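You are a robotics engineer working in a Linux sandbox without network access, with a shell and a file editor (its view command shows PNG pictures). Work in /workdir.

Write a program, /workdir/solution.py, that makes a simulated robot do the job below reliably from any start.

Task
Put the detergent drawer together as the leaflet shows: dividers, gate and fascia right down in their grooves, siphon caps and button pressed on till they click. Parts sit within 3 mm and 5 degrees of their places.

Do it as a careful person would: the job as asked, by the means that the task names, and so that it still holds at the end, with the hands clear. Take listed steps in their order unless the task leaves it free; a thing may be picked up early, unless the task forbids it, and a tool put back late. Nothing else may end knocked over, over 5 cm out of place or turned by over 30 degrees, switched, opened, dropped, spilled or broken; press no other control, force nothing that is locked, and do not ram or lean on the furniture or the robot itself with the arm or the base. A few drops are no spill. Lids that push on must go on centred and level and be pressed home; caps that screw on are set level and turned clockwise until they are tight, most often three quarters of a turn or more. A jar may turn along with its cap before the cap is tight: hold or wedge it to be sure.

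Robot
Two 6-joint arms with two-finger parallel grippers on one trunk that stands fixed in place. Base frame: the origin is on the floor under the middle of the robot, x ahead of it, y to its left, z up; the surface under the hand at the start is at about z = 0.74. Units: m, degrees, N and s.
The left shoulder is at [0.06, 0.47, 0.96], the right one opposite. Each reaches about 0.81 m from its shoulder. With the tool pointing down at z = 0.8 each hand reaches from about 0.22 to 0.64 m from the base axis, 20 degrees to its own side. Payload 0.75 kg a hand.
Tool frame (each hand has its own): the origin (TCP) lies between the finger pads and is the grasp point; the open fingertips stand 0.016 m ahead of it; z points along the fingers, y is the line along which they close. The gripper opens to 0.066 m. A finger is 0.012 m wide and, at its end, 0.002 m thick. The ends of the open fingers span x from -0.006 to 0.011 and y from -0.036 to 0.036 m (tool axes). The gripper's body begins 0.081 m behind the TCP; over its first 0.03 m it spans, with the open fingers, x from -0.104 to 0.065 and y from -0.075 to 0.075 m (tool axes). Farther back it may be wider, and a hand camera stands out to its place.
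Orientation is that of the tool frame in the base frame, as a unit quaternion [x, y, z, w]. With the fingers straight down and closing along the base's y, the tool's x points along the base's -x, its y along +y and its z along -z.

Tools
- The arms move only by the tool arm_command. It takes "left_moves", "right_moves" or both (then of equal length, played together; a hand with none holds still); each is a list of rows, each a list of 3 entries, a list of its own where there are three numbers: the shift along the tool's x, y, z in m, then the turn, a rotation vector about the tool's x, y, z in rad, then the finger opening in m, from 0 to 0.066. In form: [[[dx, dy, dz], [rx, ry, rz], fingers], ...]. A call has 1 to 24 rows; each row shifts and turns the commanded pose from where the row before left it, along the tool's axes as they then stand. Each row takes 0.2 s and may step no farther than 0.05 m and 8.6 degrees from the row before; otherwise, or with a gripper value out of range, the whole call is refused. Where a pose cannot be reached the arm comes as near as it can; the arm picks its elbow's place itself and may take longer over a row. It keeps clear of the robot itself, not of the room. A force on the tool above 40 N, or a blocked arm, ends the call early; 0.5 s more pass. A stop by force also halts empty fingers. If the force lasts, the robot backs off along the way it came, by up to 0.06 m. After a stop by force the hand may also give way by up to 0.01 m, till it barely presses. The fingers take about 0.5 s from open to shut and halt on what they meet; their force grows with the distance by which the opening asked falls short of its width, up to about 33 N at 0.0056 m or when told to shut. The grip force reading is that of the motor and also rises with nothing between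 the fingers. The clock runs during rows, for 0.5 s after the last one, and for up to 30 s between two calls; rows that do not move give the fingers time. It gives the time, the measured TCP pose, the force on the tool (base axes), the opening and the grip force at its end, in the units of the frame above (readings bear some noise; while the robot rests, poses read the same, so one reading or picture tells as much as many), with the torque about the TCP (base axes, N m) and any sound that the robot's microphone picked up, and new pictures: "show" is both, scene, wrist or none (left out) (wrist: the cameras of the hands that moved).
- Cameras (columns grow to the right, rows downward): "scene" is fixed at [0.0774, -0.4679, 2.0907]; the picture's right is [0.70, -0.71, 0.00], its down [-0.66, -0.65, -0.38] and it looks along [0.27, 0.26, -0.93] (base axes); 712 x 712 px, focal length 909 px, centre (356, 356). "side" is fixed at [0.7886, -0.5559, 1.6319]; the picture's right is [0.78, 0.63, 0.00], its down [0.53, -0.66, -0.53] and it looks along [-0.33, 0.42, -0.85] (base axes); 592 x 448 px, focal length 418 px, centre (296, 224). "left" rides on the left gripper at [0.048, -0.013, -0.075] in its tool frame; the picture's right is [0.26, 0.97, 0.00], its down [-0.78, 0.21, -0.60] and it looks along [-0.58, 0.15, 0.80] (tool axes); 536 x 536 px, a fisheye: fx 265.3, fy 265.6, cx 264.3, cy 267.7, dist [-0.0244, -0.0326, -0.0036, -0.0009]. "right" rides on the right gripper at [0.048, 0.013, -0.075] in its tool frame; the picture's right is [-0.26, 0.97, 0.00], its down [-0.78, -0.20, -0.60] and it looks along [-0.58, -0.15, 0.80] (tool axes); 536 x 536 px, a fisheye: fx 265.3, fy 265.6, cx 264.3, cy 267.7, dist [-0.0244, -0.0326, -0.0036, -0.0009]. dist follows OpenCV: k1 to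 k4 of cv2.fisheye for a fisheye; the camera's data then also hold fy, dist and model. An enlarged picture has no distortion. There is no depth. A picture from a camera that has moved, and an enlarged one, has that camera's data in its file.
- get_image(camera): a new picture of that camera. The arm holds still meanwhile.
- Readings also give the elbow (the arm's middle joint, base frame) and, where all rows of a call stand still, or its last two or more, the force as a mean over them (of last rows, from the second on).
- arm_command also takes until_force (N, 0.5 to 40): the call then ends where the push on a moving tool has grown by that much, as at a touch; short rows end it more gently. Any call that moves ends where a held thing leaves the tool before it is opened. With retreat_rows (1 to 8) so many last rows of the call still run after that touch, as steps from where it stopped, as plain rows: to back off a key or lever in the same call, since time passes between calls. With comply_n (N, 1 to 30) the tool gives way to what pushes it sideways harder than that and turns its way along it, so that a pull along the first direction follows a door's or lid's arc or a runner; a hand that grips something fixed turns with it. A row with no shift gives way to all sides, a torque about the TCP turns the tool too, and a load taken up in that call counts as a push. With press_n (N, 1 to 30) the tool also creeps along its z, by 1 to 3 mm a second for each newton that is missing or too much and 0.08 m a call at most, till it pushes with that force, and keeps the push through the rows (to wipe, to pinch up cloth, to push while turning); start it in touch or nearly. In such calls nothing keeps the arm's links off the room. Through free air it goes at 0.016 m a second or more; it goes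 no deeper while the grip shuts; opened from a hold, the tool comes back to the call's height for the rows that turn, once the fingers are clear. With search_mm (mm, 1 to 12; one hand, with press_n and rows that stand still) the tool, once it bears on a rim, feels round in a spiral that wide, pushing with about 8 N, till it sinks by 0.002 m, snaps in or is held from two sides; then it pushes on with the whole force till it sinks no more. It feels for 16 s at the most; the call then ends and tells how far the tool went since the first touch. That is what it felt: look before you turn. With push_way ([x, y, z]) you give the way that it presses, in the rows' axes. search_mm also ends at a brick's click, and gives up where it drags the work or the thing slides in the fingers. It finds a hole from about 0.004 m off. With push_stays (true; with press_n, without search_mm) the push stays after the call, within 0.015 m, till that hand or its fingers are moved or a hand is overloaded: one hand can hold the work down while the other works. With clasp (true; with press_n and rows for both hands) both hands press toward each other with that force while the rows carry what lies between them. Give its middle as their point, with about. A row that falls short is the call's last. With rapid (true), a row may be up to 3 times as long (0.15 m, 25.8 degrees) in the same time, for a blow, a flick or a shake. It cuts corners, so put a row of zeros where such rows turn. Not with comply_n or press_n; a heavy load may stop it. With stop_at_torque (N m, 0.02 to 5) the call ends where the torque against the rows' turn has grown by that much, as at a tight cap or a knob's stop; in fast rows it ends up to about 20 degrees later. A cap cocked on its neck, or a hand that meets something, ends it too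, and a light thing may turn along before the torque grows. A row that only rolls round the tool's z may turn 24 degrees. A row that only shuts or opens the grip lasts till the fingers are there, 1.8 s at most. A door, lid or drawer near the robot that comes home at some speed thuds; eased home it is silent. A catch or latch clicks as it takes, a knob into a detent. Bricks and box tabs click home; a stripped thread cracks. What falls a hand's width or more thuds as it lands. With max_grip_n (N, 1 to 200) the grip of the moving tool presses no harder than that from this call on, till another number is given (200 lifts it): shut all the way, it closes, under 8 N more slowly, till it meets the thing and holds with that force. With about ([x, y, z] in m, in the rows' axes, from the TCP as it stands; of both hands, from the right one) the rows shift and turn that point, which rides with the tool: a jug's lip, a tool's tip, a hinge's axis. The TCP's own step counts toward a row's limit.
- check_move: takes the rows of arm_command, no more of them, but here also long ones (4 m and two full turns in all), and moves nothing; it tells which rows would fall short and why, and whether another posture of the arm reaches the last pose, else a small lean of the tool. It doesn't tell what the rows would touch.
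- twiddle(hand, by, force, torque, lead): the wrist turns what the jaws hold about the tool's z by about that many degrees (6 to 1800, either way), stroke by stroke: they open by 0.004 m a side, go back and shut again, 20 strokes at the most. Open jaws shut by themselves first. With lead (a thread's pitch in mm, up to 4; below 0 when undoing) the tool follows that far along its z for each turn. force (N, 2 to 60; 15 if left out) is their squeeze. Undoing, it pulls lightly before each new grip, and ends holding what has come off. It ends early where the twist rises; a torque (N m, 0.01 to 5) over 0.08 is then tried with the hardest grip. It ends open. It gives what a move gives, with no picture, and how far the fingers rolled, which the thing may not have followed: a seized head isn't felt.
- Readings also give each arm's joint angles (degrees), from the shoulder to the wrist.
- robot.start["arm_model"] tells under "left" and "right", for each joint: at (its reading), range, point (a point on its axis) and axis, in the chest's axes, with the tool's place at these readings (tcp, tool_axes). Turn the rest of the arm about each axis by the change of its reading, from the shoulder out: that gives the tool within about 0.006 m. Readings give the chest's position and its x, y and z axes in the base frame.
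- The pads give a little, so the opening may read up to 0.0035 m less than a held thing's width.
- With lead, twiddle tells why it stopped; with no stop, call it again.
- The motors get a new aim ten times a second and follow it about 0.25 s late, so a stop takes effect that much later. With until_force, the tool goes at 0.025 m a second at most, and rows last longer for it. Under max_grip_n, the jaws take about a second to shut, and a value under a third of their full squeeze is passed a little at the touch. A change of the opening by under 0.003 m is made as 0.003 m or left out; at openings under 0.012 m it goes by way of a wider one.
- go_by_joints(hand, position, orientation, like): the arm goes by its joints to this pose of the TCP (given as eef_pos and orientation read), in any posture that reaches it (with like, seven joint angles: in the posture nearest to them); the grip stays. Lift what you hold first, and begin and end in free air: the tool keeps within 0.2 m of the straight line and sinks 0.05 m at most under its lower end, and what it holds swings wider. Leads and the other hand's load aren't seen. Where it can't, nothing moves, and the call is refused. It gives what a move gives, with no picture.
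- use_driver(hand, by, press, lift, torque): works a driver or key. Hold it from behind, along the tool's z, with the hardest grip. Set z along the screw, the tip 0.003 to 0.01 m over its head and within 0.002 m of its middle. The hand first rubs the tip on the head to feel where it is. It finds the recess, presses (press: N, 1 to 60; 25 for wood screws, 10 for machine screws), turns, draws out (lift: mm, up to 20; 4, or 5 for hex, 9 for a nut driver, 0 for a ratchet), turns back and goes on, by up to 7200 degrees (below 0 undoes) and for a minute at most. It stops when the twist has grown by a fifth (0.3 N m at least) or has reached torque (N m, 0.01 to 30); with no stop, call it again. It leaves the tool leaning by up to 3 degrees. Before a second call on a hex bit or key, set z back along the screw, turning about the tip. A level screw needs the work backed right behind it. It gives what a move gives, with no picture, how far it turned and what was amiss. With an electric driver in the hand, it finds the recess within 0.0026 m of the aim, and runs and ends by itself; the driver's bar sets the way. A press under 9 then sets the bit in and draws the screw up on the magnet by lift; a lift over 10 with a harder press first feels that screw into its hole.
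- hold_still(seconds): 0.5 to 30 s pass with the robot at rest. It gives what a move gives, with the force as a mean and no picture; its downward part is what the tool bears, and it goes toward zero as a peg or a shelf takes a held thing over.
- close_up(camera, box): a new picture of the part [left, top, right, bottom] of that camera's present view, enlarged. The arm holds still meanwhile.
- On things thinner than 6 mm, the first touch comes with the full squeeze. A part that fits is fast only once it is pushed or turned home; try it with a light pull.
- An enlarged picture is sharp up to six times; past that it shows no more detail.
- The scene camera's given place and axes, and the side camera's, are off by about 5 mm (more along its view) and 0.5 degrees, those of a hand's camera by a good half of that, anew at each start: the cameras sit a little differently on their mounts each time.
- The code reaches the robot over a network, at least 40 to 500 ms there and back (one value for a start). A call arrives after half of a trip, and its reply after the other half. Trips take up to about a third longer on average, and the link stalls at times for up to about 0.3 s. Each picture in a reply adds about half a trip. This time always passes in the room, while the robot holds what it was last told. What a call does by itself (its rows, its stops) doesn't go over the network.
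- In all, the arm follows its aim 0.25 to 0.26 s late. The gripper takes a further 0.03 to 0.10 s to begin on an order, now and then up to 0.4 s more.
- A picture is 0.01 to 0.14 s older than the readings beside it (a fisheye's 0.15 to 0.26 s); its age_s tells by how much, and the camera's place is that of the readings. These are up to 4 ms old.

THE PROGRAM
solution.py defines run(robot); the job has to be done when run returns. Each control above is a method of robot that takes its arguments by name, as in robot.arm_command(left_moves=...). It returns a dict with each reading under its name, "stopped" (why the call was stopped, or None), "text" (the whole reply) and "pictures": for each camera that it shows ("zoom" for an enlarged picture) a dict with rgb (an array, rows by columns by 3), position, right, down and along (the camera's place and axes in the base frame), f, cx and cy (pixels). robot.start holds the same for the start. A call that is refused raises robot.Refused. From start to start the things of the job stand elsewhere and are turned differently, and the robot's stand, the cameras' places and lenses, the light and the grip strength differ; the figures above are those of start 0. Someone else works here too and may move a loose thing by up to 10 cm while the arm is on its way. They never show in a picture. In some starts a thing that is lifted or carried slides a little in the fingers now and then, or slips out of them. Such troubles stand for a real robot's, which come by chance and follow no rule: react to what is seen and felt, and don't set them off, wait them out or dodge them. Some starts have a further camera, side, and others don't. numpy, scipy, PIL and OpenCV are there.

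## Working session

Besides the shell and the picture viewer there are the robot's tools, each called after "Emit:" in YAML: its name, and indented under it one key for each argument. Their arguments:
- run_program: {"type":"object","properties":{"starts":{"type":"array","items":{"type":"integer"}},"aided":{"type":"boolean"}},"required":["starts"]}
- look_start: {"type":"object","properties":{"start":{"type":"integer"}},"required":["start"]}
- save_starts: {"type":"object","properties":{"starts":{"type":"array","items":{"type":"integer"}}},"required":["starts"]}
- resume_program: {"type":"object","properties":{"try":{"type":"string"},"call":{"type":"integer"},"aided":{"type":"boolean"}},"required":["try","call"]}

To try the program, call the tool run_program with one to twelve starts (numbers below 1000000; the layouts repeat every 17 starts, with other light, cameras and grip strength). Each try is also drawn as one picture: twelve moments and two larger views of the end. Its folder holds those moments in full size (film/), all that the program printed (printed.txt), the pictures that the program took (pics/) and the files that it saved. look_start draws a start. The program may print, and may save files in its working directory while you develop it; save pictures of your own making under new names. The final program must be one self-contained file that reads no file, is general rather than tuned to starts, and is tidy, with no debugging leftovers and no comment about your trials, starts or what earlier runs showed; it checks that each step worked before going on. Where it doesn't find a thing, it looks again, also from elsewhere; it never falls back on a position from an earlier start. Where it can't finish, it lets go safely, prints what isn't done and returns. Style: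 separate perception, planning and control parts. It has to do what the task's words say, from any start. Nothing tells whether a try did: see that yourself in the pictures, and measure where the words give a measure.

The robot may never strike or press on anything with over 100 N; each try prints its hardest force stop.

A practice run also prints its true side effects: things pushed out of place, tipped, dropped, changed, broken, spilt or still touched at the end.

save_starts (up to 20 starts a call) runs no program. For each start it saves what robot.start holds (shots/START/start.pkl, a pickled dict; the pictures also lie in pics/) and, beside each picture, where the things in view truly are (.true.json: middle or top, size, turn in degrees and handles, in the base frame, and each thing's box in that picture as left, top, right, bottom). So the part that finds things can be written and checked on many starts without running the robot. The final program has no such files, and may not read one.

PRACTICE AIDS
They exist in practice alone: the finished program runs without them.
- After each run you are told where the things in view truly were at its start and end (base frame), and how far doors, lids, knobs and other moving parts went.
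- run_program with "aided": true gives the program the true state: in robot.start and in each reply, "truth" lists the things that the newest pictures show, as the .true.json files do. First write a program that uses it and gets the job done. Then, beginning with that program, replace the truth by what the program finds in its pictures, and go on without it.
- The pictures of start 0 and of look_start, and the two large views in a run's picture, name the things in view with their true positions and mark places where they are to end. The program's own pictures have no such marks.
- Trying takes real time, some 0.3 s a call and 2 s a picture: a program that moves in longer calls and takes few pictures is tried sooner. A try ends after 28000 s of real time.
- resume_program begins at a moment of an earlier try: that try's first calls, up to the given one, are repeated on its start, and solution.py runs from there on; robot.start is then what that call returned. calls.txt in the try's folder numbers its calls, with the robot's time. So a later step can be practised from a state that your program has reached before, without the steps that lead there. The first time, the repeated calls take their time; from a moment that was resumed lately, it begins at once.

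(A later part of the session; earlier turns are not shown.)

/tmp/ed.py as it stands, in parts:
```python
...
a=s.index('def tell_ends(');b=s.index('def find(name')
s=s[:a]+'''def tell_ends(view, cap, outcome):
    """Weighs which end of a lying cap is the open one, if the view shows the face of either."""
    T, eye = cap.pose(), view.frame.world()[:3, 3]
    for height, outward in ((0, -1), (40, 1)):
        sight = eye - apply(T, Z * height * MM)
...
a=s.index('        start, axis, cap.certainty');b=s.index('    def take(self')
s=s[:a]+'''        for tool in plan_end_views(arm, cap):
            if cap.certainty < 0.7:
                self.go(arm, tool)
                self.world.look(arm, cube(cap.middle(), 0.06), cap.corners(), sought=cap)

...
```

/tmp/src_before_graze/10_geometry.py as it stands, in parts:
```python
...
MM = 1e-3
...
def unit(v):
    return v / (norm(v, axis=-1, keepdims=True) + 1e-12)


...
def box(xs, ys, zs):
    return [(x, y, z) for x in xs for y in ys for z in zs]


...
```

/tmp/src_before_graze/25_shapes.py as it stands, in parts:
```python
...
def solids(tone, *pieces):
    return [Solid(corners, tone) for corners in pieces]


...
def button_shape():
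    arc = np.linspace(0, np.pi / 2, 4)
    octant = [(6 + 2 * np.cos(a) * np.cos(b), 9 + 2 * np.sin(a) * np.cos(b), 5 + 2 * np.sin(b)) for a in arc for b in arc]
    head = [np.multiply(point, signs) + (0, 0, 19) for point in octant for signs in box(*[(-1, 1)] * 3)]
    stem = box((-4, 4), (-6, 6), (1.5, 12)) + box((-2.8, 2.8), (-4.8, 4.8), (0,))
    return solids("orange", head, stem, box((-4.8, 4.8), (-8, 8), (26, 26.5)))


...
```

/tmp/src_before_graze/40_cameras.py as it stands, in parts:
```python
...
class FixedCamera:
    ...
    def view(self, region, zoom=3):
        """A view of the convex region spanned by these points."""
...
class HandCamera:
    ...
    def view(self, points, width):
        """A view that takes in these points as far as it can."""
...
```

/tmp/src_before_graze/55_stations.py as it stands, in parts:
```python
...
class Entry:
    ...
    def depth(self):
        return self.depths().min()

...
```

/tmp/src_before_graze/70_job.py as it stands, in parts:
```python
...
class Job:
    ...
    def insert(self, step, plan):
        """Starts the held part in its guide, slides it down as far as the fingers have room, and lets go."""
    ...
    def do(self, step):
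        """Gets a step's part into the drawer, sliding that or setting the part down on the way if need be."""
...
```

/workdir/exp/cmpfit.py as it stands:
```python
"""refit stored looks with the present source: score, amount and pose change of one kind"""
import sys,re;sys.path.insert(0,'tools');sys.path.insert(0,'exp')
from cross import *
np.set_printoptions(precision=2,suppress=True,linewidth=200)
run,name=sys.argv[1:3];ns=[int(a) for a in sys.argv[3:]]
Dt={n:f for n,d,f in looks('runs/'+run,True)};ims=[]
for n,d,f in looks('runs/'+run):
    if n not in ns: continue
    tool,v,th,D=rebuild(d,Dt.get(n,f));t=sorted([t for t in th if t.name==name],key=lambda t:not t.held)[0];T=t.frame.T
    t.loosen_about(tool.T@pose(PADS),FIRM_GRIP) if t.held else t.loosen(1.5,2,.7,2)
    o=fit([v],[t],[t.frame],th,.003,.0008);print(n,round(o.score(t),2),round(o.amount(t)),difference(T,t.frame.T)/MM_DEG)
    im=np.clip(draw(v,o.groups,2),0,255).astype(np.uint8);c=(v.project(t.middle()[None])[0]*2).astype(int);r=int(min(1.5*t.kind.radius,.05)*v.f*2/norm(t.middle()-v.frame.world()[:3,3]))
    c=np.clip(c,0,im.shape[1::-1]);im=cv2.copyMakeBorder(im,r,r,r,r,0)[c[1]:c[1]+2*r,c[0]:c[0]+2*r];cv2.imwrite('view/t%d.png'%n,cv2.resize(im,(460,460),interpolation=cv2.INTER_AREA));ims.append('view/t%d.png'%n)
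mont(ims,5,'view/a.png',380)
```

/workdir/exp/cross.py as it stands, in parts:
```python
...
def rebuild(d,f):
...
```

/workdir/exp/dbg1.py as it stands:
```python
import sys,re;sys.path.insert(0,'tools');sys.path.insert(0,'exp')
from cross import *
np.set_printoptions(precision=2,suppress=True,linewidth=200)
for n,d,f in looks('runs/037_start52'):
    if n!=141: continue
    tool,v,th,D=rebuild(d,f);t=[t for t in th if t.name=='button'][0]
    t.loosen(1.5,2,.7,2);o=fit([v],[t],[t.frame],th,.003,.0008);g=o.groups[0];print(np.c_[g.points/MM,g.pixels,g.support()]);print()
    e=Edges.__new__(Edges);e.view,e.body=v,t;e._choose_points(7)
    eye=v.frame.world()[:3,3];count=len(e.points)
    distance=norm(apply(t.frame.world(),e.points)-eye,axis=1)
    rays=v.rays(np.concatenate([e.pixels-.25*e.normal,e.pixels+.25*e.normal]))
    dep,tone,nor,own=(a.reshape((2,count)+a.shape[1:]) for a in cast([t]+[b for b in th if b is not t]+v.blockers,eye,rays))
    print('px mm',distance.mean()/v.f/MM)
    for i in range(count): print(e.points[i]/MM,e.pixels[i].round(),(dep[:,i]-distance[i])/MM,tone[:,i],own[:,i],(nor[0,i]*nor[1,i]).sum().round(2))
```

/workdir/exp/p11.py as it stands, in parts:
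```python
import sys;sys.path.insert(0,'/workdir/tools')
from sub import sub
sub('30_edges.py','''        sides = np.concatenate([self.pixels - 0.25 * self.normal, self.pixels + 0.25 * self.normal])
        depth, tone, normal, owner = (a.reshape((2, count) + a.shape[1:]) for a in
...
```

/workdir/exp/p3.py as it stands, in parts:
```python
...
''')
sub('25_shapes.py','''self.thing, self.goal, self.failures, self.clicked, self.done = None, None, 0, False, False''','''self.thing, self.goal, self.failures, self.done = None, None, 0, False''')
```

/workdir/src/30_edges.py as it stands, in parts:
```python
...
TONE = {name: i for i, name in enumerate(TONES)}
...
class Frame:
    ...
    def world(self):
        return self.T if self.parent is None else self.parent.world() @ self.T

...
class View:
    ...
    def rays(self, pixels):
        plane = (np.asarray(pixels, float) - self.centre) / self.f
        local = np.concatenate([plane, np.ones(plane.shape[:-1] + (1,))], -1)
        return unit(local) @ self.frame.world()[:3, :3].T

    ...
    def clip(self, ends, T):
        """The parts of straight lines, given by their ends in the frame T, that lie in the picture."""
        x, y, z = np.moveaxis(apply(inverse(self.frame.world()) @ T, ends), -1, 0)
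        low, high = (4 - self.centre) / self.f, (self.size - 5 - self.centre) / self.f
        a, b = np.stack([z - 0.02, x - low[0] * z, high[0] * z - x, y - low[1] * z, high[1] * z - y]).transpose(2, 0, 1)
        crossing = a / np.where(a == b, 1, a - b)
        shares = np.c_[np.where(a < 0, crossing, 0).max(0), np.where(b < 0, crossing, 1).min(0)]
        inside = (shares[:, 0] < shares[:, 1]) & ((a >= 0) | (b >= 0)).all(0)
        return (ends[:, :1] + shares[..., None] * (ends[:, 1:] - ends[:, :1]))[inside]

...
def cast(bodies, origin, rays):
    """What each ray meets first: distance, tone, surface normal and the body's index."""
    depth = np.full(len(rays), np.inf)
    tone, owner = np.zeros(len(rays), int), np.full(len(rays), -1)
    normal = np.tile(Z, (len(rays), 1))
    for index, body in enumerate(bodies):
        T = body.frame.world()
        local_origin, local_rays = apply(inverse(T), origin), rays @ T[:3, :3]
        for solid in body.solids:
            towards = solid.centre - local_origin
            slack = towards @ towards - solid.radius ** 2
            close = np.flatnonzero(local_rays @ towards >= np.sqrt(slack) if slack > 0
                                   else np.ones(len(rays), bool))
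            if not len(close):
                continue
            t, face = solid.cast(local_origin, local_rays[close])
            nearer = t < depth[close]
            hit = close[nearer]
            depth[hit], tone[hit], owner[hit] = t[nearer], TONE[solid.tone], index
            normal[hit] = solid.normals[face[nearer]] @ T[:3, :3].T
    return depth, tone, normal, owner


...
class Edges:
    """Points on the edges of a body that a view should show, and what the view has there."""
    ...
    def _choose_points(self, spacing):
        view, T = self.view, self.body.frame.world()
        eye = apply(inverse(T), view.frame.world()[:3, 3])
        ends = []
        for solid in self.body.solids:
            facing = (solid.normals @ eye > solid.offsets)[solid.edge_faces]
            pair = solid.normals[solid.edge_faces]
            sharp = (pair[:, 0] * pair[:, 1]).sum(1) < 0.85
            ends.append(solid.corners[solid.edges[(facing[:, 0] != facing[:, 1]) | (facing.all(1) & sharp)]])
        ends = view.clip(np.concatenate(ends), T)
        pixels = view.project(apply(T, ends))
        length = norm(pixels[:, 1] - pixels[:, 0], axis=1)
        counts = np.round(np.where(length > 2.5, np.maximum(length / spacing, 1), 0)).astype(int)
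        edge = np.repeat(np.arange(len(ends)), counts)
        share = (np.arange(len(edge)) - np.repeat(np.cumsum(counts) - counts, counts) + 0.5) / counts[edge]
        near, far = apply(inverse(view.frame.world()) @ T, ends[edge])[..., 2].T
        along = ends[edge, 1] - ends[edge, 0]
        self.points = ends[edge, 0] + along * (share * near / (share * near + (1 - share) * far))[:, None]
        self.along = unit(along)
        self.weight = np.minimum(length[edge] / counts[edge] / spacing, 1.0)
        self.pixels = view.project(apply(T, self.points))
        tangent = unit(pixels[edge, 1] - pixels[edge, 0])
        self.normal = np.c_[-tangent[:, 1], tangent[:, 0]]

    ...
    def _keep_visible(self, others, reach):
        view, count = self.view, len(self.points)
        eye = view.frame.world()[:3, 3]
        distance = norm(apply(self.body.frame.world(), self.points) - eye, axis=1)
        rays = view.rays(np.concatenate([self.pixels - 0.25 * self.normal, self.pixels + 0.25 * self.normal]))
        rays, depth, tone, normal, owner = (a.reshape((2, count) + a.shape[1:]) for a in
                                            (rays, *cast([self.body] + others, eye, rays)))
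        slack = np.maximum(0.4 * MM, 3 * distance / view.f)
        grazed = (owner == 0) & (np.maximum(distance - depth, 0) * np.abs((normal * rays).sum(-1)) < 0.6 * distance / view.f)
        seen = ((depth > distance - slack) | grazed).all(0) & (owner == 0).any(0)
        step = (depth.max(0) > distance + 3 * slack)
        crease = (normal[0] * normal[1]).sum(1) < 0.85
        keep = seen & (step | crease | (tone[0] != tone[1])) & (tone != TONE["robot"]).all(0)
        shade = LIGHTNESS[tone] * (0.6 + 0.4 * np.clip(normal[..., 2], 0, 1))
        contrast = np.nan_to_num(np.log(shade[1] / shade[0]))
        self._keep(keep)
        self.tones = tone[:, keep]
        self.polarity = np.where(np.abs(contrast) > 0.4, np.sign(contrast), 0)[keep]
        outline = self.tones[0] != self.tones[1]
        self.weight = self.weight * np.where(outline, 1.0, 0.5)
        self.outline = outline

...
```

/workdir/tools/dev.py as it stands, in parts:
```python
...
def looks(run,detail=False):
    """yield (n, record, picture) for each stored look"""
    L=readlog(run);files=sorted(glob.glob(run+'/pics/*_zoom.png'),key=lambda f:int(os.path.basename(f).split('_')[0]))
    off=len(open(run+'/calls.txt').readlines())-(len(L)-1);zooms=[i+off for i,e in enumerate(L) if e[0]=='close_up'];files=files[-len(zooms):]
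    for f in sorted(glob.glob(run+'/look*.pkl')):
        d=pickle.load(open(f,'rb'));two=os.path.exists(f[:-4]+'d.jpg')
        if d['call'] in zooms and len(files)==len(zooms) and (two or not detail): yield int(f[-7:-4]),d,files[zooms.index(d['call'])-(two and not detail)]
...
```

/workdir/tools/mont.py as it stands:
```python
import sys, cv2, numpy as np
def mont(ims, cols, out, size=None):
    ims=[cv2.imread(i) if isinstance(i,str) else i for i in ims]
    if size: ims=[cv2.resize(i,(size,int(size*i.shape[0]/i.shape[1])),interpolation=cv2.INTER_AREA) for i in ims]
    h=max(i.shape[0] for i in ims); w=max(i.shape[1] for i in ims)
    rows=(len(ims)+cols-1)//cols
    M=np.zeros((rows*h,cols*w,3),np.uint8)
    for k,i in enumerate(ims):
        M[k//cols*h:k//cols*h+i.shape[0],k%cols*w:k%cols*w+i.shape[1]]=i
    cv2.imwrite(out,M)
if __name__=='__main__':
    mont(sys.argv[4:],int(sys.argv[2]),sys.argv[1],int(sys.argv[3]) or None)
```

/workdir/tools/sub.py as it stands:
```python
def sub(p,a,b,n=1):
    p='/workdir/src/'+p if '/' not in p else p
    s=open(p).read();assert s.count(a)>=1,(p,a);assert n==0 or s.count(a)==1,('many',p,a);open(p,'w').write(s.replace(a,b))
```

```bash
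cd /workdir; cat > /tmp/p12.py <<'E'
import sys;sys.path.insert(0,'/workdir/tools')
from sub import sub
sub('25_shapes.py','''    return solids("orange", head, stem, box((-4.8, 4.8), (-8, 8), (26, 26.5)))''','''    return solids("orange", head, stem, *(box((x - 0.8, x + 0.8), (-8, 8), (26, 26.5)) for x in (-4, 0, 4)))''')
sub('30_edges.py','''        for solid in self.body.solids:
            facing =''','''        for solid in self.body.solids:
            if solid.tone != "hole" and np.ptp(solid.corners, axis=0).min() < min(4 * norm(eye) / view.f, MM):
                continue
            facing =''')
E
python3 /tmp/p12.py; rm -f view/a.png; python3 exp/cmpfit.py 037_start52 button 136 137 139 141 143 144 145 146 147 148
```

```text
136 0.25 25 [-0.41 -0.25  1.39 -0.91  0.67 -1.98]
137 0.22 11 [-0.22 -0.05  0.45  0.11  0.26 -0.41]
139 0.38 30 [-0.36 -0.02  0.05 -0.13  0.38 -2.29]
141 0.64 19 [ 0.22 -0.12 -0.13  0.12  0.27  1.09]
143 0.51 101 [-0.12 -0.06 -0.01 -0.14  0.35  0.31]
144 0.41 30 [ 0.14  0.35  0.14  0.84 -0.36  0.03]
145 0.32 97 [-0.12  0.23  0.22  0.27  0.3  -0.25]
146 0.22 100 [-0.22  0.42  0.36  0.54  0.48 -0.23]
147 0.46 96 [-0.2   0.46  0.43  0.55  0.37 -0.2 ]
148 0.29 97 [-0.17  0.19  0.2   0.19  0.42 -0.28]
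```

View /workdir/view/a.png

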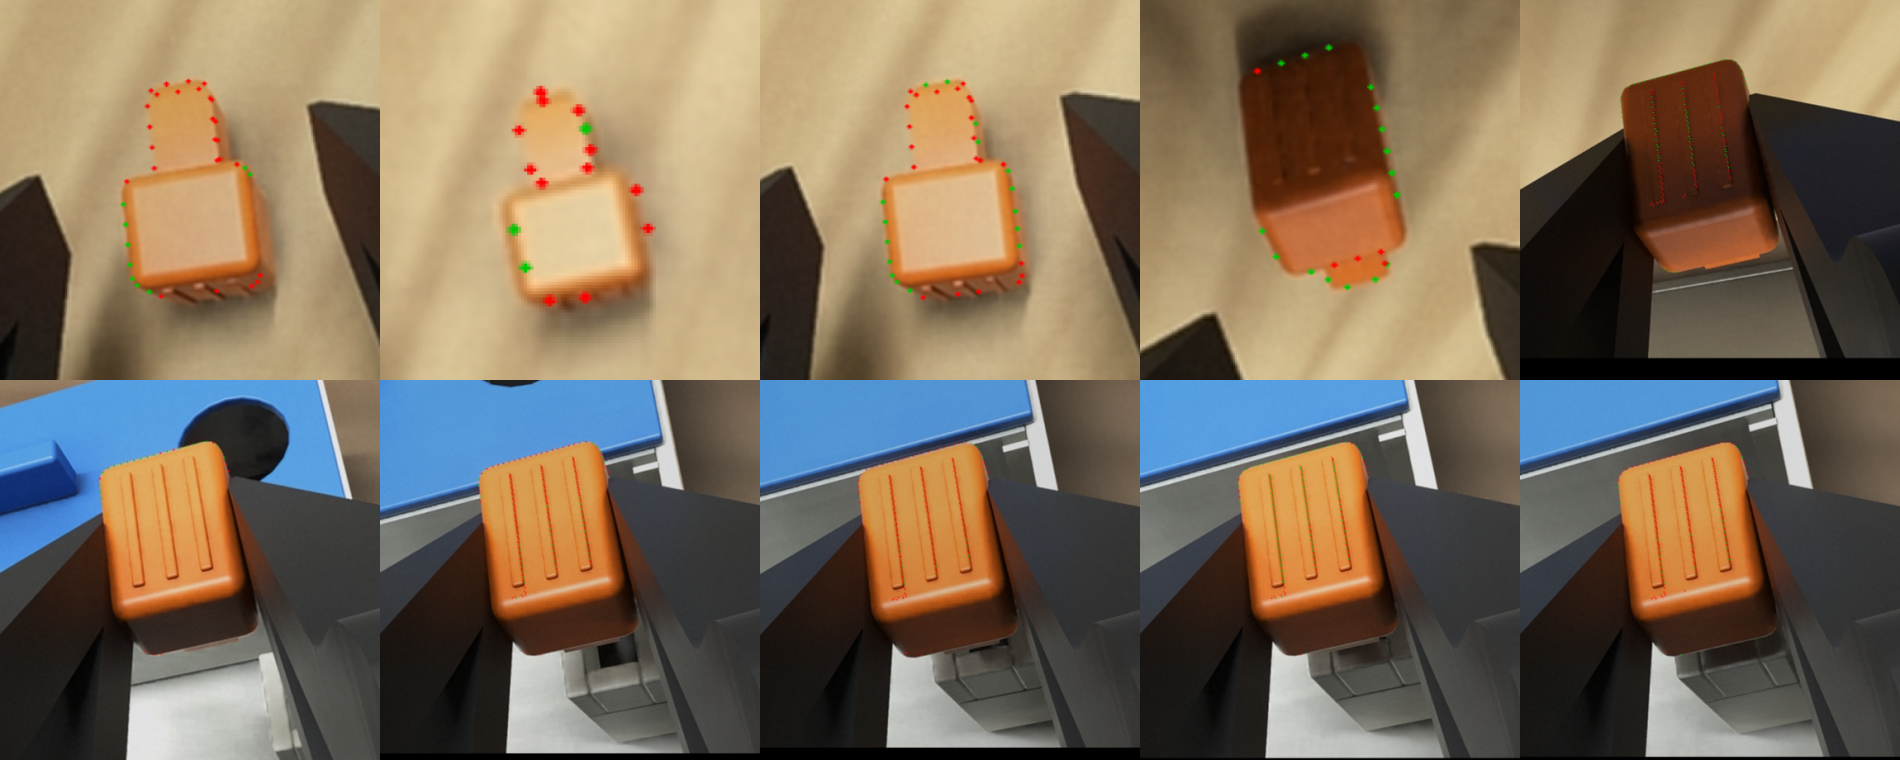

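```bash
cd /workdir; grep -n "grazed" src/30_edges.py; python3 exp/dbg1.py | head -40; sed -n '/^def draw/,/^def /p' tools/dev.py
```

```text
179:        grazed = (owner == 0) & (np.maximum(distance - depth, 0) * np.abs((normal * rays).sum(-1)) < 0.6 * distance / view.f)
180:        seen = ((depth > distance - slack) | grazed).all(0) & (owner == 0).any(0)
[[ -8.    -9.    15.79 260.37 325.88   0.95]
 [ -8.    -9.    19.21 258.64 319.8    0.93]
 [ -8.    -7.09  14.   261.97 332.15   0.95]
 [ -8.    -3.35  14.   263.43 338.61   0.9 ]
 [ -8.     0.29  14.   264.89 345.07   0.94]
 [ -8.     3.84  14.   266.35 351.52   0.82]
 [  7.73  10.    16.67 230.76 369.79   0.9 ]
 [  7.73  10.    21.66 226.7  362.27   0.89]
 [ -4.52  10.73  13.   261.64 368.34   0.01]
 [ -1.55  10.73  13.   254.78 370.3    0.1 ]
 [  1.45  10.73  13.   247.92 372.26   0.11]
 [  4.48  10.73  13.   241.06 374.22   0.87]
 [ -4.52 -10.    25.73 246.35 308.11   0.73]
 [ -1.55 -10.    25.73 239.32 310.4    0.58]
 [  1.45 -10.    25.73 232.3  312.7    0.7 ]
 [  4.48 -10.    25.73 225.27 314.99   0.37]
 [  4.     6.     4.29 246.   376.51   0.9 ]
 [ -4.     4.06   1.5  263.3  371.91   0.82]
 [ -4.     6.     4.3  262.78 371.75   0.  ]
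 [ -2.02   6.     1.5  259.91 376.42   0.88]
 [  1.98   6.     1.5  251.69 378.73   0.77]]

px mm 0.4577443932220531
[-8.   -9.   15.79] [260. 326.] [-3.32  1.88] [4 6] [0 9] -0.02
[-8.   -9.   19.21] [259. 320.] [-3.16  1.83] [4 6] [0 9] -0.02
[-8.   -9.   22.45] [257. 314.] [-2.45  1.78] [4 6] [0 9] -0.02
[-8.   -7.09 14.  ] [262. 332.] [ 4.66 -3.34] [6 4] [9 0] -0.02
[-8.   -3.35 14.  ] [263. 339.] [10.23 -3.23] [6 4] [9 0] -0.02
[-8.    0.29 14.  ] [265. 345.] [15.94 -3.12] [6 4] [9 0] -0.02
[-8.    3.84 14.  ] [266. 351.] [21.82 -3.02] [6 4] [9 0] -0.02
[-8.   7.3 14. ] [268. 358.] [27.91 -2.71] [6 4] [9 0] 0.24
[ 8.   -7.08 24.  ] [219. 326.] [-1.78  4.81] [4 6] [0 9] 0.01
[ 8.   -3.33 24.  ] [220. 333.] [-1.73 10.16] [4 6] [0 9] 0.01
[ 8.    0.31 24.  ] [221. 340.] [-1.69 15.6 ] [4 6] [0 9] 0.01
[ 8.    3.86 24.  ] [222. 346.] [-1.65 21.19] [4 6] [0 9] 0.01
[ 8.    7.31 24.  ] [223. 353.] [-1.61 26.94] [4 6] [0 9] 0.01
[ 7.73 10.   16.67] [231. 370.] [33.46 -0.28] [6 4] [9 0] 0.72
[ 7.73 10.   21.66] [227. 362.] [32.26 -0.26] [6 4] [9 0] 0.72
[-4.52 10.73 13.  ] [262. 368.] [ 7.89 -0.24] [4 4] [0 0] -0.0
[-1.55 10.73 13.  ] [255. 370.] [ 7.89 -0.24] [4 4] [0 0] 0.97
def draw(view,groups,scale=1,crop=None):
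    im=cv2.resize(view.rgb[:,:,::-1],None,fx=scale,fy=scale,interpolation=cv2.INTER_CUBIC)
    for g in groups:
        if g.view is not view: continue
        T=g.body.frame.world();px=view.project(g.points@T[:3,:3].T+T[:3,3]);s=g.support(1.2*g.pitch)
        for p,q in zip(px,s):
            c=(0,200,0) if q>0.4 else (0,0,255)
            cv2.circle(im,tuple(int(v) for v in ((p+0.5)*scale-0.5)*16),int(16*max(1,scale*0.6)),c,-1,cv2.LINE_AA,4)
    return im
def readlog(run):
```

```bash
cd /workdir; grep -n "cast(" src/*.py | grep -v "def cast"; cat src/45_survey.py
```

```text
src/30_edges.py:100:            t, face = solid.cast(local_origin, local_rays[close])
src/30_edges.py:177:                                            (rays, *cast([self.body] + others, eye, rays)))
src/45_survey.py:252:    inside = shown & (cast([thing, *others, *view.blockers], eye, view.rays(pixels))[3] == 0)
# ======================================================================================
# Perception: finding the things on the table
# ======================================================================================

class Thing(Body):
    """One of the things of the job, and where it is believed to be."""

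    def __init__(self, name, T):
        self.name, self.kind = name, KINDS[name]
        super().__init__(self.kind.solids, Frame(T))
        self.seated, self.may_seat, self.certainty, self.score = False, True, 0.0, 0.0
        self.grip = self.as_gripped = None

    @property
    def held(self):
        return self.grip is not None

    def between_pads(self, T):
        """A pose in the tool's frame, made square and centred as the shut pads make it."""
        T = turned(T, exp_rot(np.cross(T[:3, :3] @ self.grip[:3, 1], Y)), PADS)
        return shifted(T, -Y * apply(T @ self.grip, PADS)[1])

    def pose(self):
        return self.frame.world()

    def middle(self):
        return apply(self.pose(), self.kind.centre)

    def corners(self):
        return apply(self.pose(), self.kind.corners)

    def attach(self, parent, T):
        self.frame.parent, self.frame.T = parent, T.copy()

    def loosen(self, shift, tilt, lift, turn):
        """Lets fits move it about its middle: mm sideways, degrees of tilt, mm up, degrees round z."""
        self.loosen_about(pose(self.middle()), (shift, shift, lift, tilt, tilt, turn))

    def loosen_about(self, pivot, spread):
        """Lets fits move it, by so many mm and degrees, along and about the axes of a pose."""
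        self.frame.expect(np.ones(6))
        R, arm = pivot[:3, :3].T @ self.pose()[:3, :3], apply(inverse(self.pose()), pivot[:3, 3])
        at_pivot = np.block([[R, R @ np.cross(np.eye(3), arm).T], [np.zeros((3, 3)), R]])
        self.frame.information = at_pivot.T @ np.diag((np.array(spread) * MM_DEG) ** -2.0) @ at_pivot

    def lies(self):
        return self.frame.parent is None and abs(self.pose()[2, 2]) < 0.8

    def square_up(self):
        """A round thing that lies is rolled, in the mind only, till its y is level."""
        if self.kind.turns > 4 and self.lies():
            self.frame.T = self.frame.T @ pose(rotation=rot(Z, heading(self.pose()[2, :2])))


def ground(boards, points):
    """Height of the table, or of a board on it, under each point."""
    height = np.full(len(points), TABLE)
    for board in boards:
        local = apply(inverse(board.pose()), points)
        height[(np.abs(local[:, :2]) < board.solids[0].corners.max(0)[:2]).all(1)] = TABLE + BOARD
    return height


def come_to_rest(kind, T, boards, bias=0.0):
    """T set down on the table and the boards; it tips if its middle, moved by a bias, is over a board's edge."""
    points, middle = apply(T, kind.skin), apply(T, kind.centre) + bias
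    floor = ground(boards, points)
    if floor.min() < floor.max():
        sunk = np.c_[points[:, :2] - middle[:2], floor - points[:, 2]]
        planes = ConvexHull(sunk, qhull_options="QJ").equations
        planes = planes[planes[:, 2] > 0.8]
        if len(planes):
            normal = planes[np.argmin(-planes[:, 3] / planes[:, 2]), :3]
            T = turned(T, exp_rot(np.cross(Z, normal)), middle)
            points = apply(T, kind.skin)
    return shifted(T, Z * (ground(boards, points) - points[:, 2]).max())


class Chart:
    """A view laid flat on the table, with a map of where it shows each tone."""

    LOW, HIGH, CELL = np.array([0.1, -0.75]), np.array([0.95, 0.65]), 0.001
    WOOD = np.float32([1, 0.83, 0.64])

    def __init__(self, view):
        self.eye = view.frame.world()[:3, 3]
        x, y = np.meshgrid(*(np.arange(a, b, self.CELL) for a, b in zip(self.LOW, self.HIGH)), copy=False)
        pixels, self.seen = np.empty(x.shape + (2,), np.float32), np.empty(x.shape, bool)
        for row in range(len(x)):
            points = np.c_[x[row], y[row], np.full_like(x[row], TABLE + BOARD)]
            pixels[row] = view.project(points)
            self.seen[row] = view.contains(pixels[row]) & (apply(inverse(view.frame.world()), points)[:, 2] > 0.02)
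        r, g, b = np.moveaxis(self._balanced(view.sample(pixels) + 6, self.seen & (x > 0.3)), -1, 0)
        warm = self.seen & (b < 0.8 * r) & (g < 0.95 * r) & (b > 0.4 * r)
        wood = self.WOOD[2]
        blue, green = ramp(b / r, 1.2, 1.45), ramp(g / np.maximum(r, b), 1.06, 1.2)
        pale = ramp(b / r / wood, 1.1, 1.25) * (1 - blue) * (1 - green)
        table = self._table(warm & (pale < 0.5), x, y)
        light = np.log(g / np.median(g[table]))
        self.light = light
        maps = {"blue": blue, "green": green, "orange": ramp(r / g, 1.35, 1.65) * ramp(r / b * wood, 1.7, 2.1),
                "white": pale * ramp(light, -0.6, 0.1), "grey": pale * (1 - ramp(light, 0.5, 0.8)),
                "yellow": ramp(g / b * wood, 1.4, 1.7) * ramp(g / r, 0.7, 0.75)}
        for tone, values in maps.items():
            values *= table if tone in ("white", "grey") else self.seen
        self.maps = maps

    def _balanced(self, colours, region):
        """Takes out the camera's colour cast, by the table's colour."""
        shares = colours[region][::20] / colours[region][::20, :1]
        shares = shares[(shares[:, 1] < 1) & (shares[:, 2] < 0.93 * shares[:, 1])]
        return colours * (np.clip(self.WOOD / np.median(shares, 0), 0.78, 1.25) if len(shares) else 1)

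    def _table(self, wooden, x, y):
        """The cells of the table top; notes the line x = edge[0] + edge[1] * y of its near edge."""
        wooden = cv2.morphologyEx(wooden.astype(np.uint8), cv2.MORPH_OPEN, np.ones((15, 15), np.uint8))
        outlines = cv2.findContours(wooden, cv2.RETR_EXTERNAL, cv2.CHAIN_APPROX_SIMPLE)[0]
        self.edge = np.array([self.LOW[0], 0.0])
        if not outlines:
            return self.seen
        outline = max(outlines, key=cv2.contourArea)
        table = cv2.drawContours(np.zeros(wooden.shape, np.uint8), [outline], 0, 1, -1)
        rows = np.flatnonzero(table.any(1))[::10]
        line = stats.siegelslopes(x[rows, table[rows].argmax(1)], y[rows, 0])
        if abs(line.slope) < 0.1:
            self.edge = np.array([line.intercept, line.slope])
        cv2.fillConvexPoly(table, cv2.convexHull(outline), 1)
        return (table > 0) & self.seen & (x > self.edge[0] + self.edge[1] * y + 0.004)

    def cells(self, points):
        """Where points show on the chart, as column and row."""
        share = (TABLE + BOARD - self.eye[2]) / np.minimum(points[:, 2:] - self.eye[2], -0.02)
        return (self.eye[:2] + share * (points[:, :2] - self.eye[:2]) - self.LOW) / self.CELL

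    def point(self, cell, height):
        flat = np.r_[self.LOW + np.asarray(cell) * self.CELL, TABLE + BOARD]
        return self.eye + (flat - self.eye) * (height - self.eye[2]) / (flat[2] - self.eye[2])

    def strike_out(self, body, margin=4, tones=None):
        corners = apply(body.frame.world(), np.concatenate([solid.corners for solid in body.solids]))
        hull = cv2.convexHull(np.round(self.cells(corners)).astype(np.int32))
        for values in map(self.maps.get, tones or self.maps):
            cv2.fillConvexPoly(values, hull, 0.0)
            cv2.polylines(values, [hull], True, 0.0, 2 * margin)

    def blobs(self, tone, least, count=4):
        """The cells of the largest patches of a tone."""
        mask = cv2.morphologyEx((self.maps[tone] > 0.5).astype(np.uint8), cv2.MORPH_CLOSE, np.ones((5, 5), np.uint8))
        _, labels, sizes, _ = cv2.connectedComponentsWithStats(mask)
        order = 1 + np.argsort(-sizes[1:, cv2.CC_STAT_AREA])[:count]
        return [np.argwhere(labels == k)[:, ::-1] for k in order if sizes[k, cv2.CC_STAT_AREA] >= least]

    def cloth(self):
        """A body that surely holds the yellow cloth, if there is one."""
        for cells in self.blobs("yellow", 8000, 1):
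            outline = cv2.approxPolyDP(cv2.convexHull(cells.astype(np.int32)), 4, True)[:, 0]
            rim = [self.point(cell, TABLE + 0.015) for cell in outline]
            middle = np.mean(rim, 0)
            corners = [p + Z * h for p in rim for h in (-0.015, 0.02)] + [(p + middle) / 2 + Z * 0.07 for p in rim]
            return Body([Solid(np.array(corners) / MM, "other")], Frame(np.eye(4)))

    def board_guesses(self, kind, count):
        """Flat poses at which the board's outline runs along a step up in brightness."""
        step = 3
        light = cv2.resize(self.light, None, fx=1 / step, fy=1 / step, interpolation=cv2.INTER_AREA)
        side = int(norm(light.shape))
        a, b = np.round(kind.corners.max(0)[:2] / self.CELL / step).astype(int)
        found = []
        for yaw in np.arange(0, 180, 1.5):
            warp = cv2.getRotationMatrix2D((light.shape[1] / 2, light.shape[0] / 2), yaw, 1)
            warp[:, 2] += (side - np.array(light.shape[::-1])) / 2
            upright = cv2.warpAffine(light, warp, (side, side))
            quality = 0
            for axis, half, length in ((1, a, (1, 2 * b)), (0, b, (2 * a, 1))):
                rise = np.roll(upright, -1, axis) - np.roll(upright, 1, axis)
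                for sense in (1, -1):
                    quality = quality + np.roll(cv2.blur(np.clip(sense * rise / 0.25, -0.3, 1), length), sense * half, axis)
            for _ in range(2):
                _, best, _, at = cv2.minMaxLoc(quality)
                cv2.circle(quality, at, int(a), 0.0, -1)
                cell = cv2.invertAffineTransform(warp) @ np.r_[at, 1] * step + (step - 1) / 2
                found.append((best / 4, flat_pose(*self.point(cell, TABLE + BOARD)[:2], TABLE, yaw)))
        return self._distinct(kind, sorted(found, key=lambda guess: -guess[0]), count)

    def leaflet_guesses(self):
        """Poses that put the leaflet's foot on a side of the largest white patch."""
        found = []
        for cells in self.blobs("white", 20000, 1):
            hull = cv2.approxPolyDP(cv2.convexHull(cells.astype(np.int32)), 6, True)[:, 0]
            hull = np.array([self.point(cell, TABLE) for cell in hull])
            for a, b in zip(hull, np.roll(hull, -1, 0)):
                inward = unit(np.cross(Z, b - a))
                inward *= np.sign(inward @ (hull.mean(0) - a))
                if norm(b - a) > 0.15 and inward[0] > 0.5:
                    for foot in (a + 0.21 * unit(b - a), b - 0.21 * unit(b - a)):
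                        found.append(pose(foot + 0.096 * inward, np.c_[np.cross(inward, Z), inward, Z]))
        return found

    def guesses(self, kind, boards, count):
        """Resting poses whose outline best matches the map of the thing's tone."""
        step = 1 if kind.radius < 0.05 else 2
        values = cv2.resize(self.maps[kind.tone], None, fx=1 / step, fy=1 / step, interpolation=cv2.INTER_AREA)
        half = int(1.25 * kind.radius / self.CELL / step) + 6
        values = cv2.copyMakeBorder(values, 2 * half, 2 * half, 2 * half, 2 * half, cv2.BORDER_CONSTANT)
        found = []
        for cells in self.blobs(kind.tone, 1500 * kind.radius):
            low, high = cells.min(0) // step, cells.max(0) // step + 1
            window = values[low[1] + half:high[1] + 3 * half, low[0] + half:high[0] + 3 * half]
            spot = self.point(cells.mean(0), TABLE + BOARD)
            floor = ground(boards, spot[None])[0]
            for rest in kind.rests:
                span = 360 / (kind.turns if rest[2, 2] > 0.5 else 1)
                for yaw in np.arange(0, span, min(0.25 / kind.radius, 10)):
                    T = kind.resting(rot(Z, yaw) @ rest, *spot[:2], floor)
                    middle = apply(T, kind.centre)
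                    template = self._template(kind, T, self.cells(middle[None])[0], step, half)
                    _, best, _, at = cv2.minMaxLoc(cv2.matchTemplate(window, template, cv2.TM_CCORR))
                    there = self.point((low + at) * step + (step - 1) / 2, middle[2])
                    found.append((best, shifted(T, there - middle)))
        return self._distinct(kind, sorted(found, key=lambda guess: -guess[0]), count)

    def _template(self, kind, T, centre, step, half):
        """Rewards the tone within the thing's outline, most on its top, and none of it around."""
        whole, top = np.zeros((2, 2 * half + 1, 2 * half + 1), np.uint8)
        summit = apply(T, kind.corners)[:, 2].max()
        for solid in kind.solids:
            corners = apply(T, solid.corners)
            for mask, points in ((whole, corners), (top, corners[corners[:, 2] > summit - 0.013])):
                if len(points):
                    cells = (self.cells(points) - centre) / step + half
                    cv2.fillConvexPoly(mask, cv2.convexHull(np.round(cells * 8).astype(np.int32)), 1, shift=3)
        around = cv2.dilate(whole, np.ones((7, 7), np.uint8)) - whole
        return sum(weight * mask / max(mask.sum(), 1)
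                   for weight, mask in ((0.5, whole), (0.5, top), (-1.0, around))).astype(np.float32)

    @staticmethod
    def _distinct(kind, ranked, count):
        kept = []
        for quality, T in ranked:
            if len(kept) == count or quality < max(0.12, 0.6 * ranked[0][0]):
                break
            if all(gap(T, other)[1] > 25 or gap(T, other)[0] > 0.6 * kind.radius for other in kept):
                kept.append(T)
        return kept


def likeness(view, thing, others):
    """How well a vivid thing's outline matches the patch of its colour: shared area over joint area."""
    eye, spots = view.frame.world()[:3, 3], np.linspace(-1.7, 1.7, 45) * thing.kind.radius
    pixels = view.project(thing.middle()) + np.array(box(spots, spots, (0,)))[:, :2] * view.f / norm(thing.middle() - eye)
    shown = view.contains(pixels)
    inside = shown & (cast([thing, *others, *view.blockers], eye, view.rays(pixels))[3] == 0)
    tone, colours = np.full(len(pixels), TONE[thing.kind.tone]), view.sample(pixels)
    shared, joint = inside & (tone_match(tone, colours) > 0.3), inside | shown & (tone_match(tone, colours, False) > 0.6)
    return shared.sum() / max(joint.sum(), 1)


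def best_fit(view, thing, guesses, others, reach=0.006, riders=()):
    """Tries the thing at each guess and leaves it at the best; tells that one's score."""
    best, bodies = (-np.inf, 0.0, thing.frame.T), [thing, *riders]
    for T in guesses:
        thing.frame.T = T
        if thing.name in FURNITURE:
            thing.loosen(15, 0.05, 0.05, 5)
        else:
            thing.loosen(8, 3, 1, 8)
        outcome = fit([view], bodies, [thing.frame], others, reach)
        merit = sum(map(outcome.merit, bodies))
        if thing.name == "button":
            merit += 40 * likeness(view, thing, others) - 3 * wobbles(thing, others)
        if merit > best[0] + 0.5:
            best = (merit, outcome.score(thing), thing.frame.T)
    thing.frame.T = best[2]
    return best[1]


def wobbles(button, others):
    """Whether the button stands on its stem outside the block that can hold it so."""
    blocks = [apply(board.pose(), BLOCK) for board in others if board.name == "siphon board"]
    return button.pose()[2, 2] > 0.8 and all(norm(block - button.middle()) > 0.015 for block in blocks)


def rivals(thing, boards):
    """Poses of a loose part that look much like its present one: level or tipped, end for end, rolled over."""
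    T, middle = thing.pose(), thing.middle()
    poses = [T] if thing.certainty > 0.01 else [T, turned(T, rot(Z, 180), middle)]
    if thing.name == "button":
        poses += [turned(T, rot(Z, yaw) @ rest @ T[:3, :3].T, middle) for rest in thing.kind.rests for yaw in range(0, 360, 24)]
    found = []
    for P, bias in itertools.product(poses, 0.3 * thing.kind.radius * np.array([0 * X, X, -X, Y, -Y])):
        P = come_to_rest(thing.kind, turned(P, level(P), middle), boards, bias)
        found += [P] * all(gap(P @ twin, other)[1] > 8 for other in found for twin in thing.kind.twins)
    return found


def evenness(view, T, height):
    """The darkest of a cap's end face as a share of its brightest; None if the view hides it."""
    scale = view.f / norm(apply(T, Z * height * MM) - view.frame.world()[:3, 3])
    shifts = np.array(box(*[np.linspace(-1.5, 1.5, 13)] * 2, (0,)))[:, None, :2] * MM * scale
    face = np.array(lathe([(radius, height) for radius in (1.5, 3, 4, 4.6, 5.2, 5.8)])) * MM
    pixels = view.project(apply(T, face)) + shifts
    colours = view.sample(pixels)
    green = (tone_match(np.full(len(colours), TONE["green"]), colours[:, -24:]).mean(1) > 0.75) & view.contains(pixels).all(1)
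    dark, bright = np.percentile(colours[..., 1] + 1, (8, 92), axis=1)
    return (dark / bright)[green].max() if green.sum() > 20 else None


def tell_ends(view, cap, outcome):
    """Weighs which end of a loose cap is the open one, if the view shows the face of either."""
    T, eye = cap.pose(), view.frame.world()[:3, 3]
    holed, whole = (0.58, 0.82) if cap.lies() else (0.25, 0.55)
    for height, outward in ((0, -1), (40, 1)):
        sight = eye - apply(T, Z * height * MM)
        facing = outward * unit(sight) @ T[:3, 2]
        weight = ramp(facing, 0.3, 0.5) * ramp(facing * view.f / norm(sight) * MM, 0, 2) ** 2
        outlined = outcome.score(cap, lambda edges: edges.outline * (np.abs(edges.points[:, 2] - height * MM) < 0.002)
                                 * (norm(edges.points[:, :2], axis=1) > 0.006))
        ratio = evenness(view, T, height) if weight > 0.5 * cap.certainty and outlined > 0.3 else None
        if ratio is not None:
            cap.certainty += outward * (2 * ramp(ratio, holed, whole) - 1) * weight
            note("cap end", height, round(ratio, 2), round(facing, 2), round(outlined, 2), round(weight, 2), round(cap.certainty, 2))  #DEV
    if cap.certainty < 0:
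        cap.frame.T, cap.certainty = cap.frame.T @ END_FOR_END, -cap.certainty
        if cap.held:
            cap.grip, cap.as_gripped, cap.may_seat = END_FOR_END @ cap.grip, cap.as_gripped @ END_FOR_END, False
        cap.square_up()


def find(name, view, chart, known):
    """The thing of that name which the view shows beside the known ones, or None."""
    kind, boards = KINDS[name], [t for t in known if t.kind.tone == "wood"]
    if name == "leaflet":
        guesses = chart.leaflet_guesses()
    elif kind.tone == "wood":
        guesses = chart.board_guesses(kind, 3)
    elif name == "drawer":
        guesses = [shifted(T, Z * (TABLE - T[2, 3])) for T in chart.guesses(kind, boards, 4)]
    else:
        guesses = [come_to_rest(kind, T, boards) for T in chart.guesses(kind, boards, 4)]
    if name in ("short divider", "gate"):
        guesses += [board.pose() @ flat_pose(x * MM, y * MM, BOARD, 90) for board in boards
                    if board.name == "divider board" for x, y in RAILS]
    guesses = [T for T in guesses if all(norm(apply(T, kind.centre) - t.middle()) > 0.3 * kind.radius
                                         for t in known if t.kind.tone != "wood" or kind.tone == "wood")]
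    if not guesses:
        return None
    thing = Thing(name, guesses[0])
    best_fit(view, thing, guesses, known, 0.012 if name in FURNITURE else 0.005)
    T, middle = thing.pose(), thing.middle()
    turns = (0, 90, 180, 270) if kind.tone == "wood" else (0,) if name == "leaflet" else (0, 180)
    twins = [turned(T, rot(Z, turn), middle) for turn in turns]
    if name not in FURNITURE:
        twins = [T] + rivals(thing, boards)
    thing.score = best_fit(view, thing, twins, known, 0.012 if kind.tone == "wood" else 0.004)
    note("find", name, round(thing.score, 2))  #DEV
    return thing if thing.score > (0.1 if name in FURNITURE[1:] else 0.27) else None


def find_all(names, view, chart, known):
    """Adds what it finds to the known things; of rivals for a place the clearer one gets it."""
    for _, group in itertools.groupby(names, lambda name: KINDS[name].tone):
        wanted = list(group)
        while wanted:
            found = [find(name, view, chart, known) for name in dict.fromkeys(wanted)]
            wanted = [name for name in wanted if any(thing and thing.name == name for thing in found)]
            fresh = []
            for thing in sorted(filter(None, found), key=lambda thing: -thing.score):
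                if all(norm(thing.middle() - t.middle()) > thing.kind.radius + t.kind.radius for t in fresh):
                    fresh.append(thing)
                    wanted.remove(thing.name)
                    if thing.kind.tone != "wood":
                        chart.strike_out(thing, 15 if thing.name == "leaflet" else 4)
            known += fresh


def level(T):
    """The smallest turn that makes one of T's axes upright."""
    axis = T[:3, np.argmax(np.abs(T[2, :3]))]
    across = np.cross(axis * np.sign(axis[2]), Z)
    return exp_rot(unit(across) * np.arcsin(min(norm(across), 1.0)))
```

```bash
cd /workdir; cat > /tmp/p13.py <<'E'
import sys;sys.path.insert(0,'/workdir/tools')
from sub import sub
f='30_edges.py'
sub(f,'''surface normal and the body's index."""''','''surface normal, the body's index and that of its solid."""''')
sub(f,'''    tone, owner = np.zeros(len(rays), int), np.full(len(rays), -1)''','''    tone, (owner, piece) = np.zeros(len(rays), int), np.full((2, len(rays)), -1)''')
sub(f,'''        for solid in body.solids:
            towards''','''        for number, solid in enumerate(body.solids):
            towards''')
sub(f,'''            depth[hit], tone[hit], owner[hit] = t[nearer], TONE[solid.tone], index''','''            depth[hit], tone[hit], owner[hit], piece[hit] = t[nearer], TONE[solid.tone], index, number''')
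sub(f,'''    return depth, tone, normal, owner
''','''    return depth, tone, normal, owner, piece
''')
sub(f,'''        a, b = np.stack([z - 0.02''','''        a, b = np.stack([z - 0.02''')
sub(f,'''        """The parts of straight lines, given by their ends in the frame T, that lie in the picture."""''','''        """Which straight lines, given by their ends in the frame T, cross the picture, and their parts that do."""''')
sub(f,'''        return (ends[:, :1] + shares[..., None] * (ends[:, 1:] - ends[:, :1]))[inside]''','''        return inside, (ends[:, :1] + shares[..., None] * (ends[:, 1:] - ends[:, :1]))[inside]''')
sub(f,'''            if solid.tone != "hole" and np.ptp(solid.corners, axis=0).min() < min(4 * norm(eye) / view.f, MM):
                continue
            facing = (solid.normals @ eye > solid.offsets)[solid.edge_faces]
''','''            plain = solid.tone == "hole" or np.ptp(solid.corners, axis=0).min() > min(4 * norm(eye) / view.f, MM)
            facing = (solid.normals @ eye > solid.offsets)[solid.edge_faces] & plain
''')
sub(f,'''        ends = view.clip(np.concatenate(ends), T)
''','''        piece = np.repeat(np.arange(len(ends)), [len(lines) for lines in ends])
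        inside, ends = view.clip(np.concatenate(ends), T)
''')
sub(f,'''        self.along = unit(along)
''','''        self.along, self.piece = unit(along), piece[inside][edge]
''')
sub(f,'''        rays, depth, tone, normal, owner = (a.reshape((2, count) + a.shape[1:]) for a in
                                            (rays, *cast([self.body] + others, eye, rays)))''','''        rays, depth, tone, normal, owner, piece = (a.reshape((2, count) + a.shape[1:]) for a in
                                                   (rays, *cast([self.body] + others, eye, rays)))''')
sub(f,'''        grazed = (owner == 0) & (np.maximum(distance - depth, 0) * np.abs((normal * rays).sum(-1)) < 0.6 * distance / view.f)
        seen = ((depth > distance - slack) | grazed).all(0) & (owner == 0).any(0)''','''        grazed = (distance - np.minimum(depth, distance)) * np.abs((normal * rays).sum(-1)) < 0.3 * distance / view.f
        clear = (depth > distance - slack) | (owner == 0) & (grazed | (piece == self.piece))
        seen = clear.all(0) & (owner == 0).any(0)''')
E
python3 /tmp/p13.py; grep -n "\.clip(" src/*.py | grep -v np.clip; rm -f view/a.png; python3 exp/cmpfit.py 037_start52 button 136 137 139 141 143 144 145 146 147 148
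```

```text
src/30_edges.py:152:        inside, ends = view.clip(np.concatenate(ends), T)
136 0.23 33 [-0.4  -0.21  1.39 -1.16  0.95 -1.48]
137 0.25 13 [-0.23 -0.05  0.46  0.12  0.27 -0.37]
139 0.37 34 [-0.37 -0.01  0.05 -0.11  0.37 -2.33]
141 0.7 25 [ 0.29 -0.22 -0.26  0.1  -0.28  1.01]
143 0.51 101 [-0.12 -0.06 -0.01 -0.14  0.35  0.31]
144 0.41 30 [ 0.13  0.37  0.16  0.86 -0.36  0.02]
145 0.32 97 [-0.15  0.37  0.34  0.45  0.3  -0.24]
146 0.22 101 [-0.24  0.61  0.52  0.77  0.46 -0.22]
147 0.46 98 [-0.21  0.58  0.52  0.71  0.35 -0.18]
148 0.29 98 [-0.17  0.3   0.29  0.35  0.38 -0.26]
```

View /workdir/view/a.png

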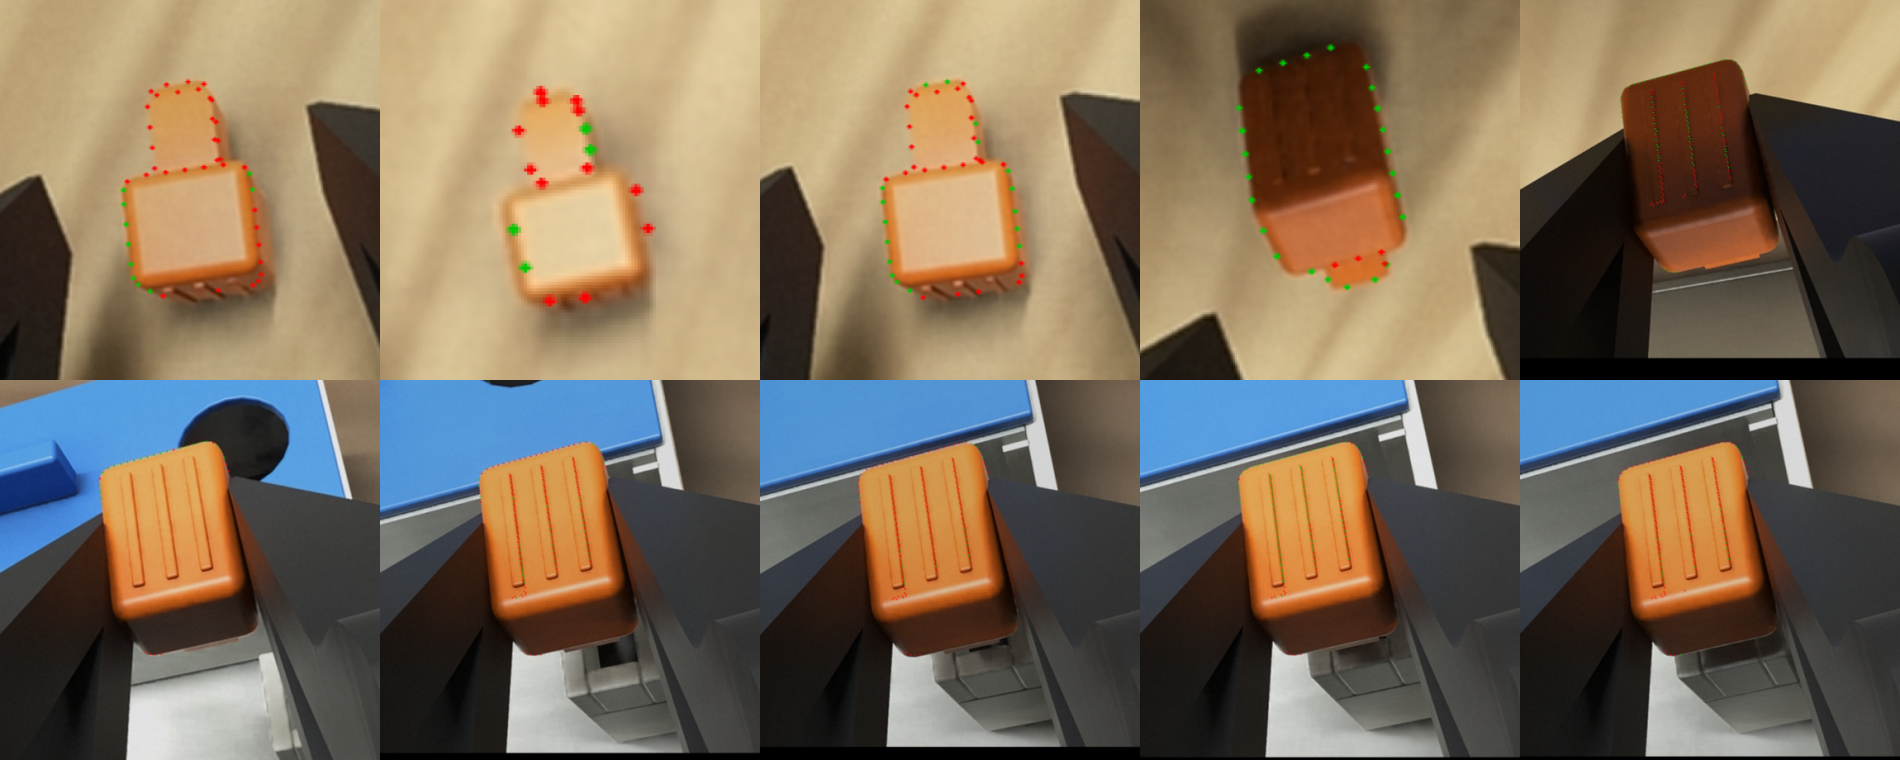

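```bash
cd /workdir; cat > exp/dbg2.py <<'E'
import sys,re;sys.path.insert(0,'tools');sys.path.insert(0,'exp')
from cross import *
np.set_printoptions(precision=2,suppress=True,linewidth=200)
run,name,N=sys.argv[1],sys.argv[2],int(sys.argv[3])
Dt={n:f for n,d,f in looks('runs/'+run,True)}
for n,d,f in looks('runs/'+run):
    if n!=N: continue
    tool,v,th,D=rebuild(d,Dt.get(n,f));t=[t for t in th if t.name==name][0]
    e=Edges.__new__(Edges);e.view,e.body=v,t;e._choose_points(7)
    im=cv2.resize(v.rgb[:,:,::-1],None,fx=1.5,fy=1.5)
    for p in e.pixels: cv2.circle(im,tuple(int(x) for x in p*1.5),1,(255,0,255),-1)
    g=Edges(v,t,th,7,10)
    for p in g.pixels: cv2.circle(im,tuple(int(x) for x in p*1.5),2,(0,200,0),-1)
    px=np.array(box(np.arange(0,v.size[0],12),np.arange(0,v.size[1],12),(0,)))[:,:2]
    hit=cast(v.blockers,v.frame.world()[:3,3],v.rays(px))[3]>=0
    for p in px[hit]: cv2.circle(im,tuple(int(x) for x in p*1.5),1,(255,255,0),-1)
    cv2.imwrite('view/a.png',im);print(im.shape,t.frame.T[:3,3]/MM)
E
rm -f view/a.png; python3 exp/dbg2.py 037_start52 button 146
```

```text
(804, 804, 3) [-12.95   0.65  22.97]
```

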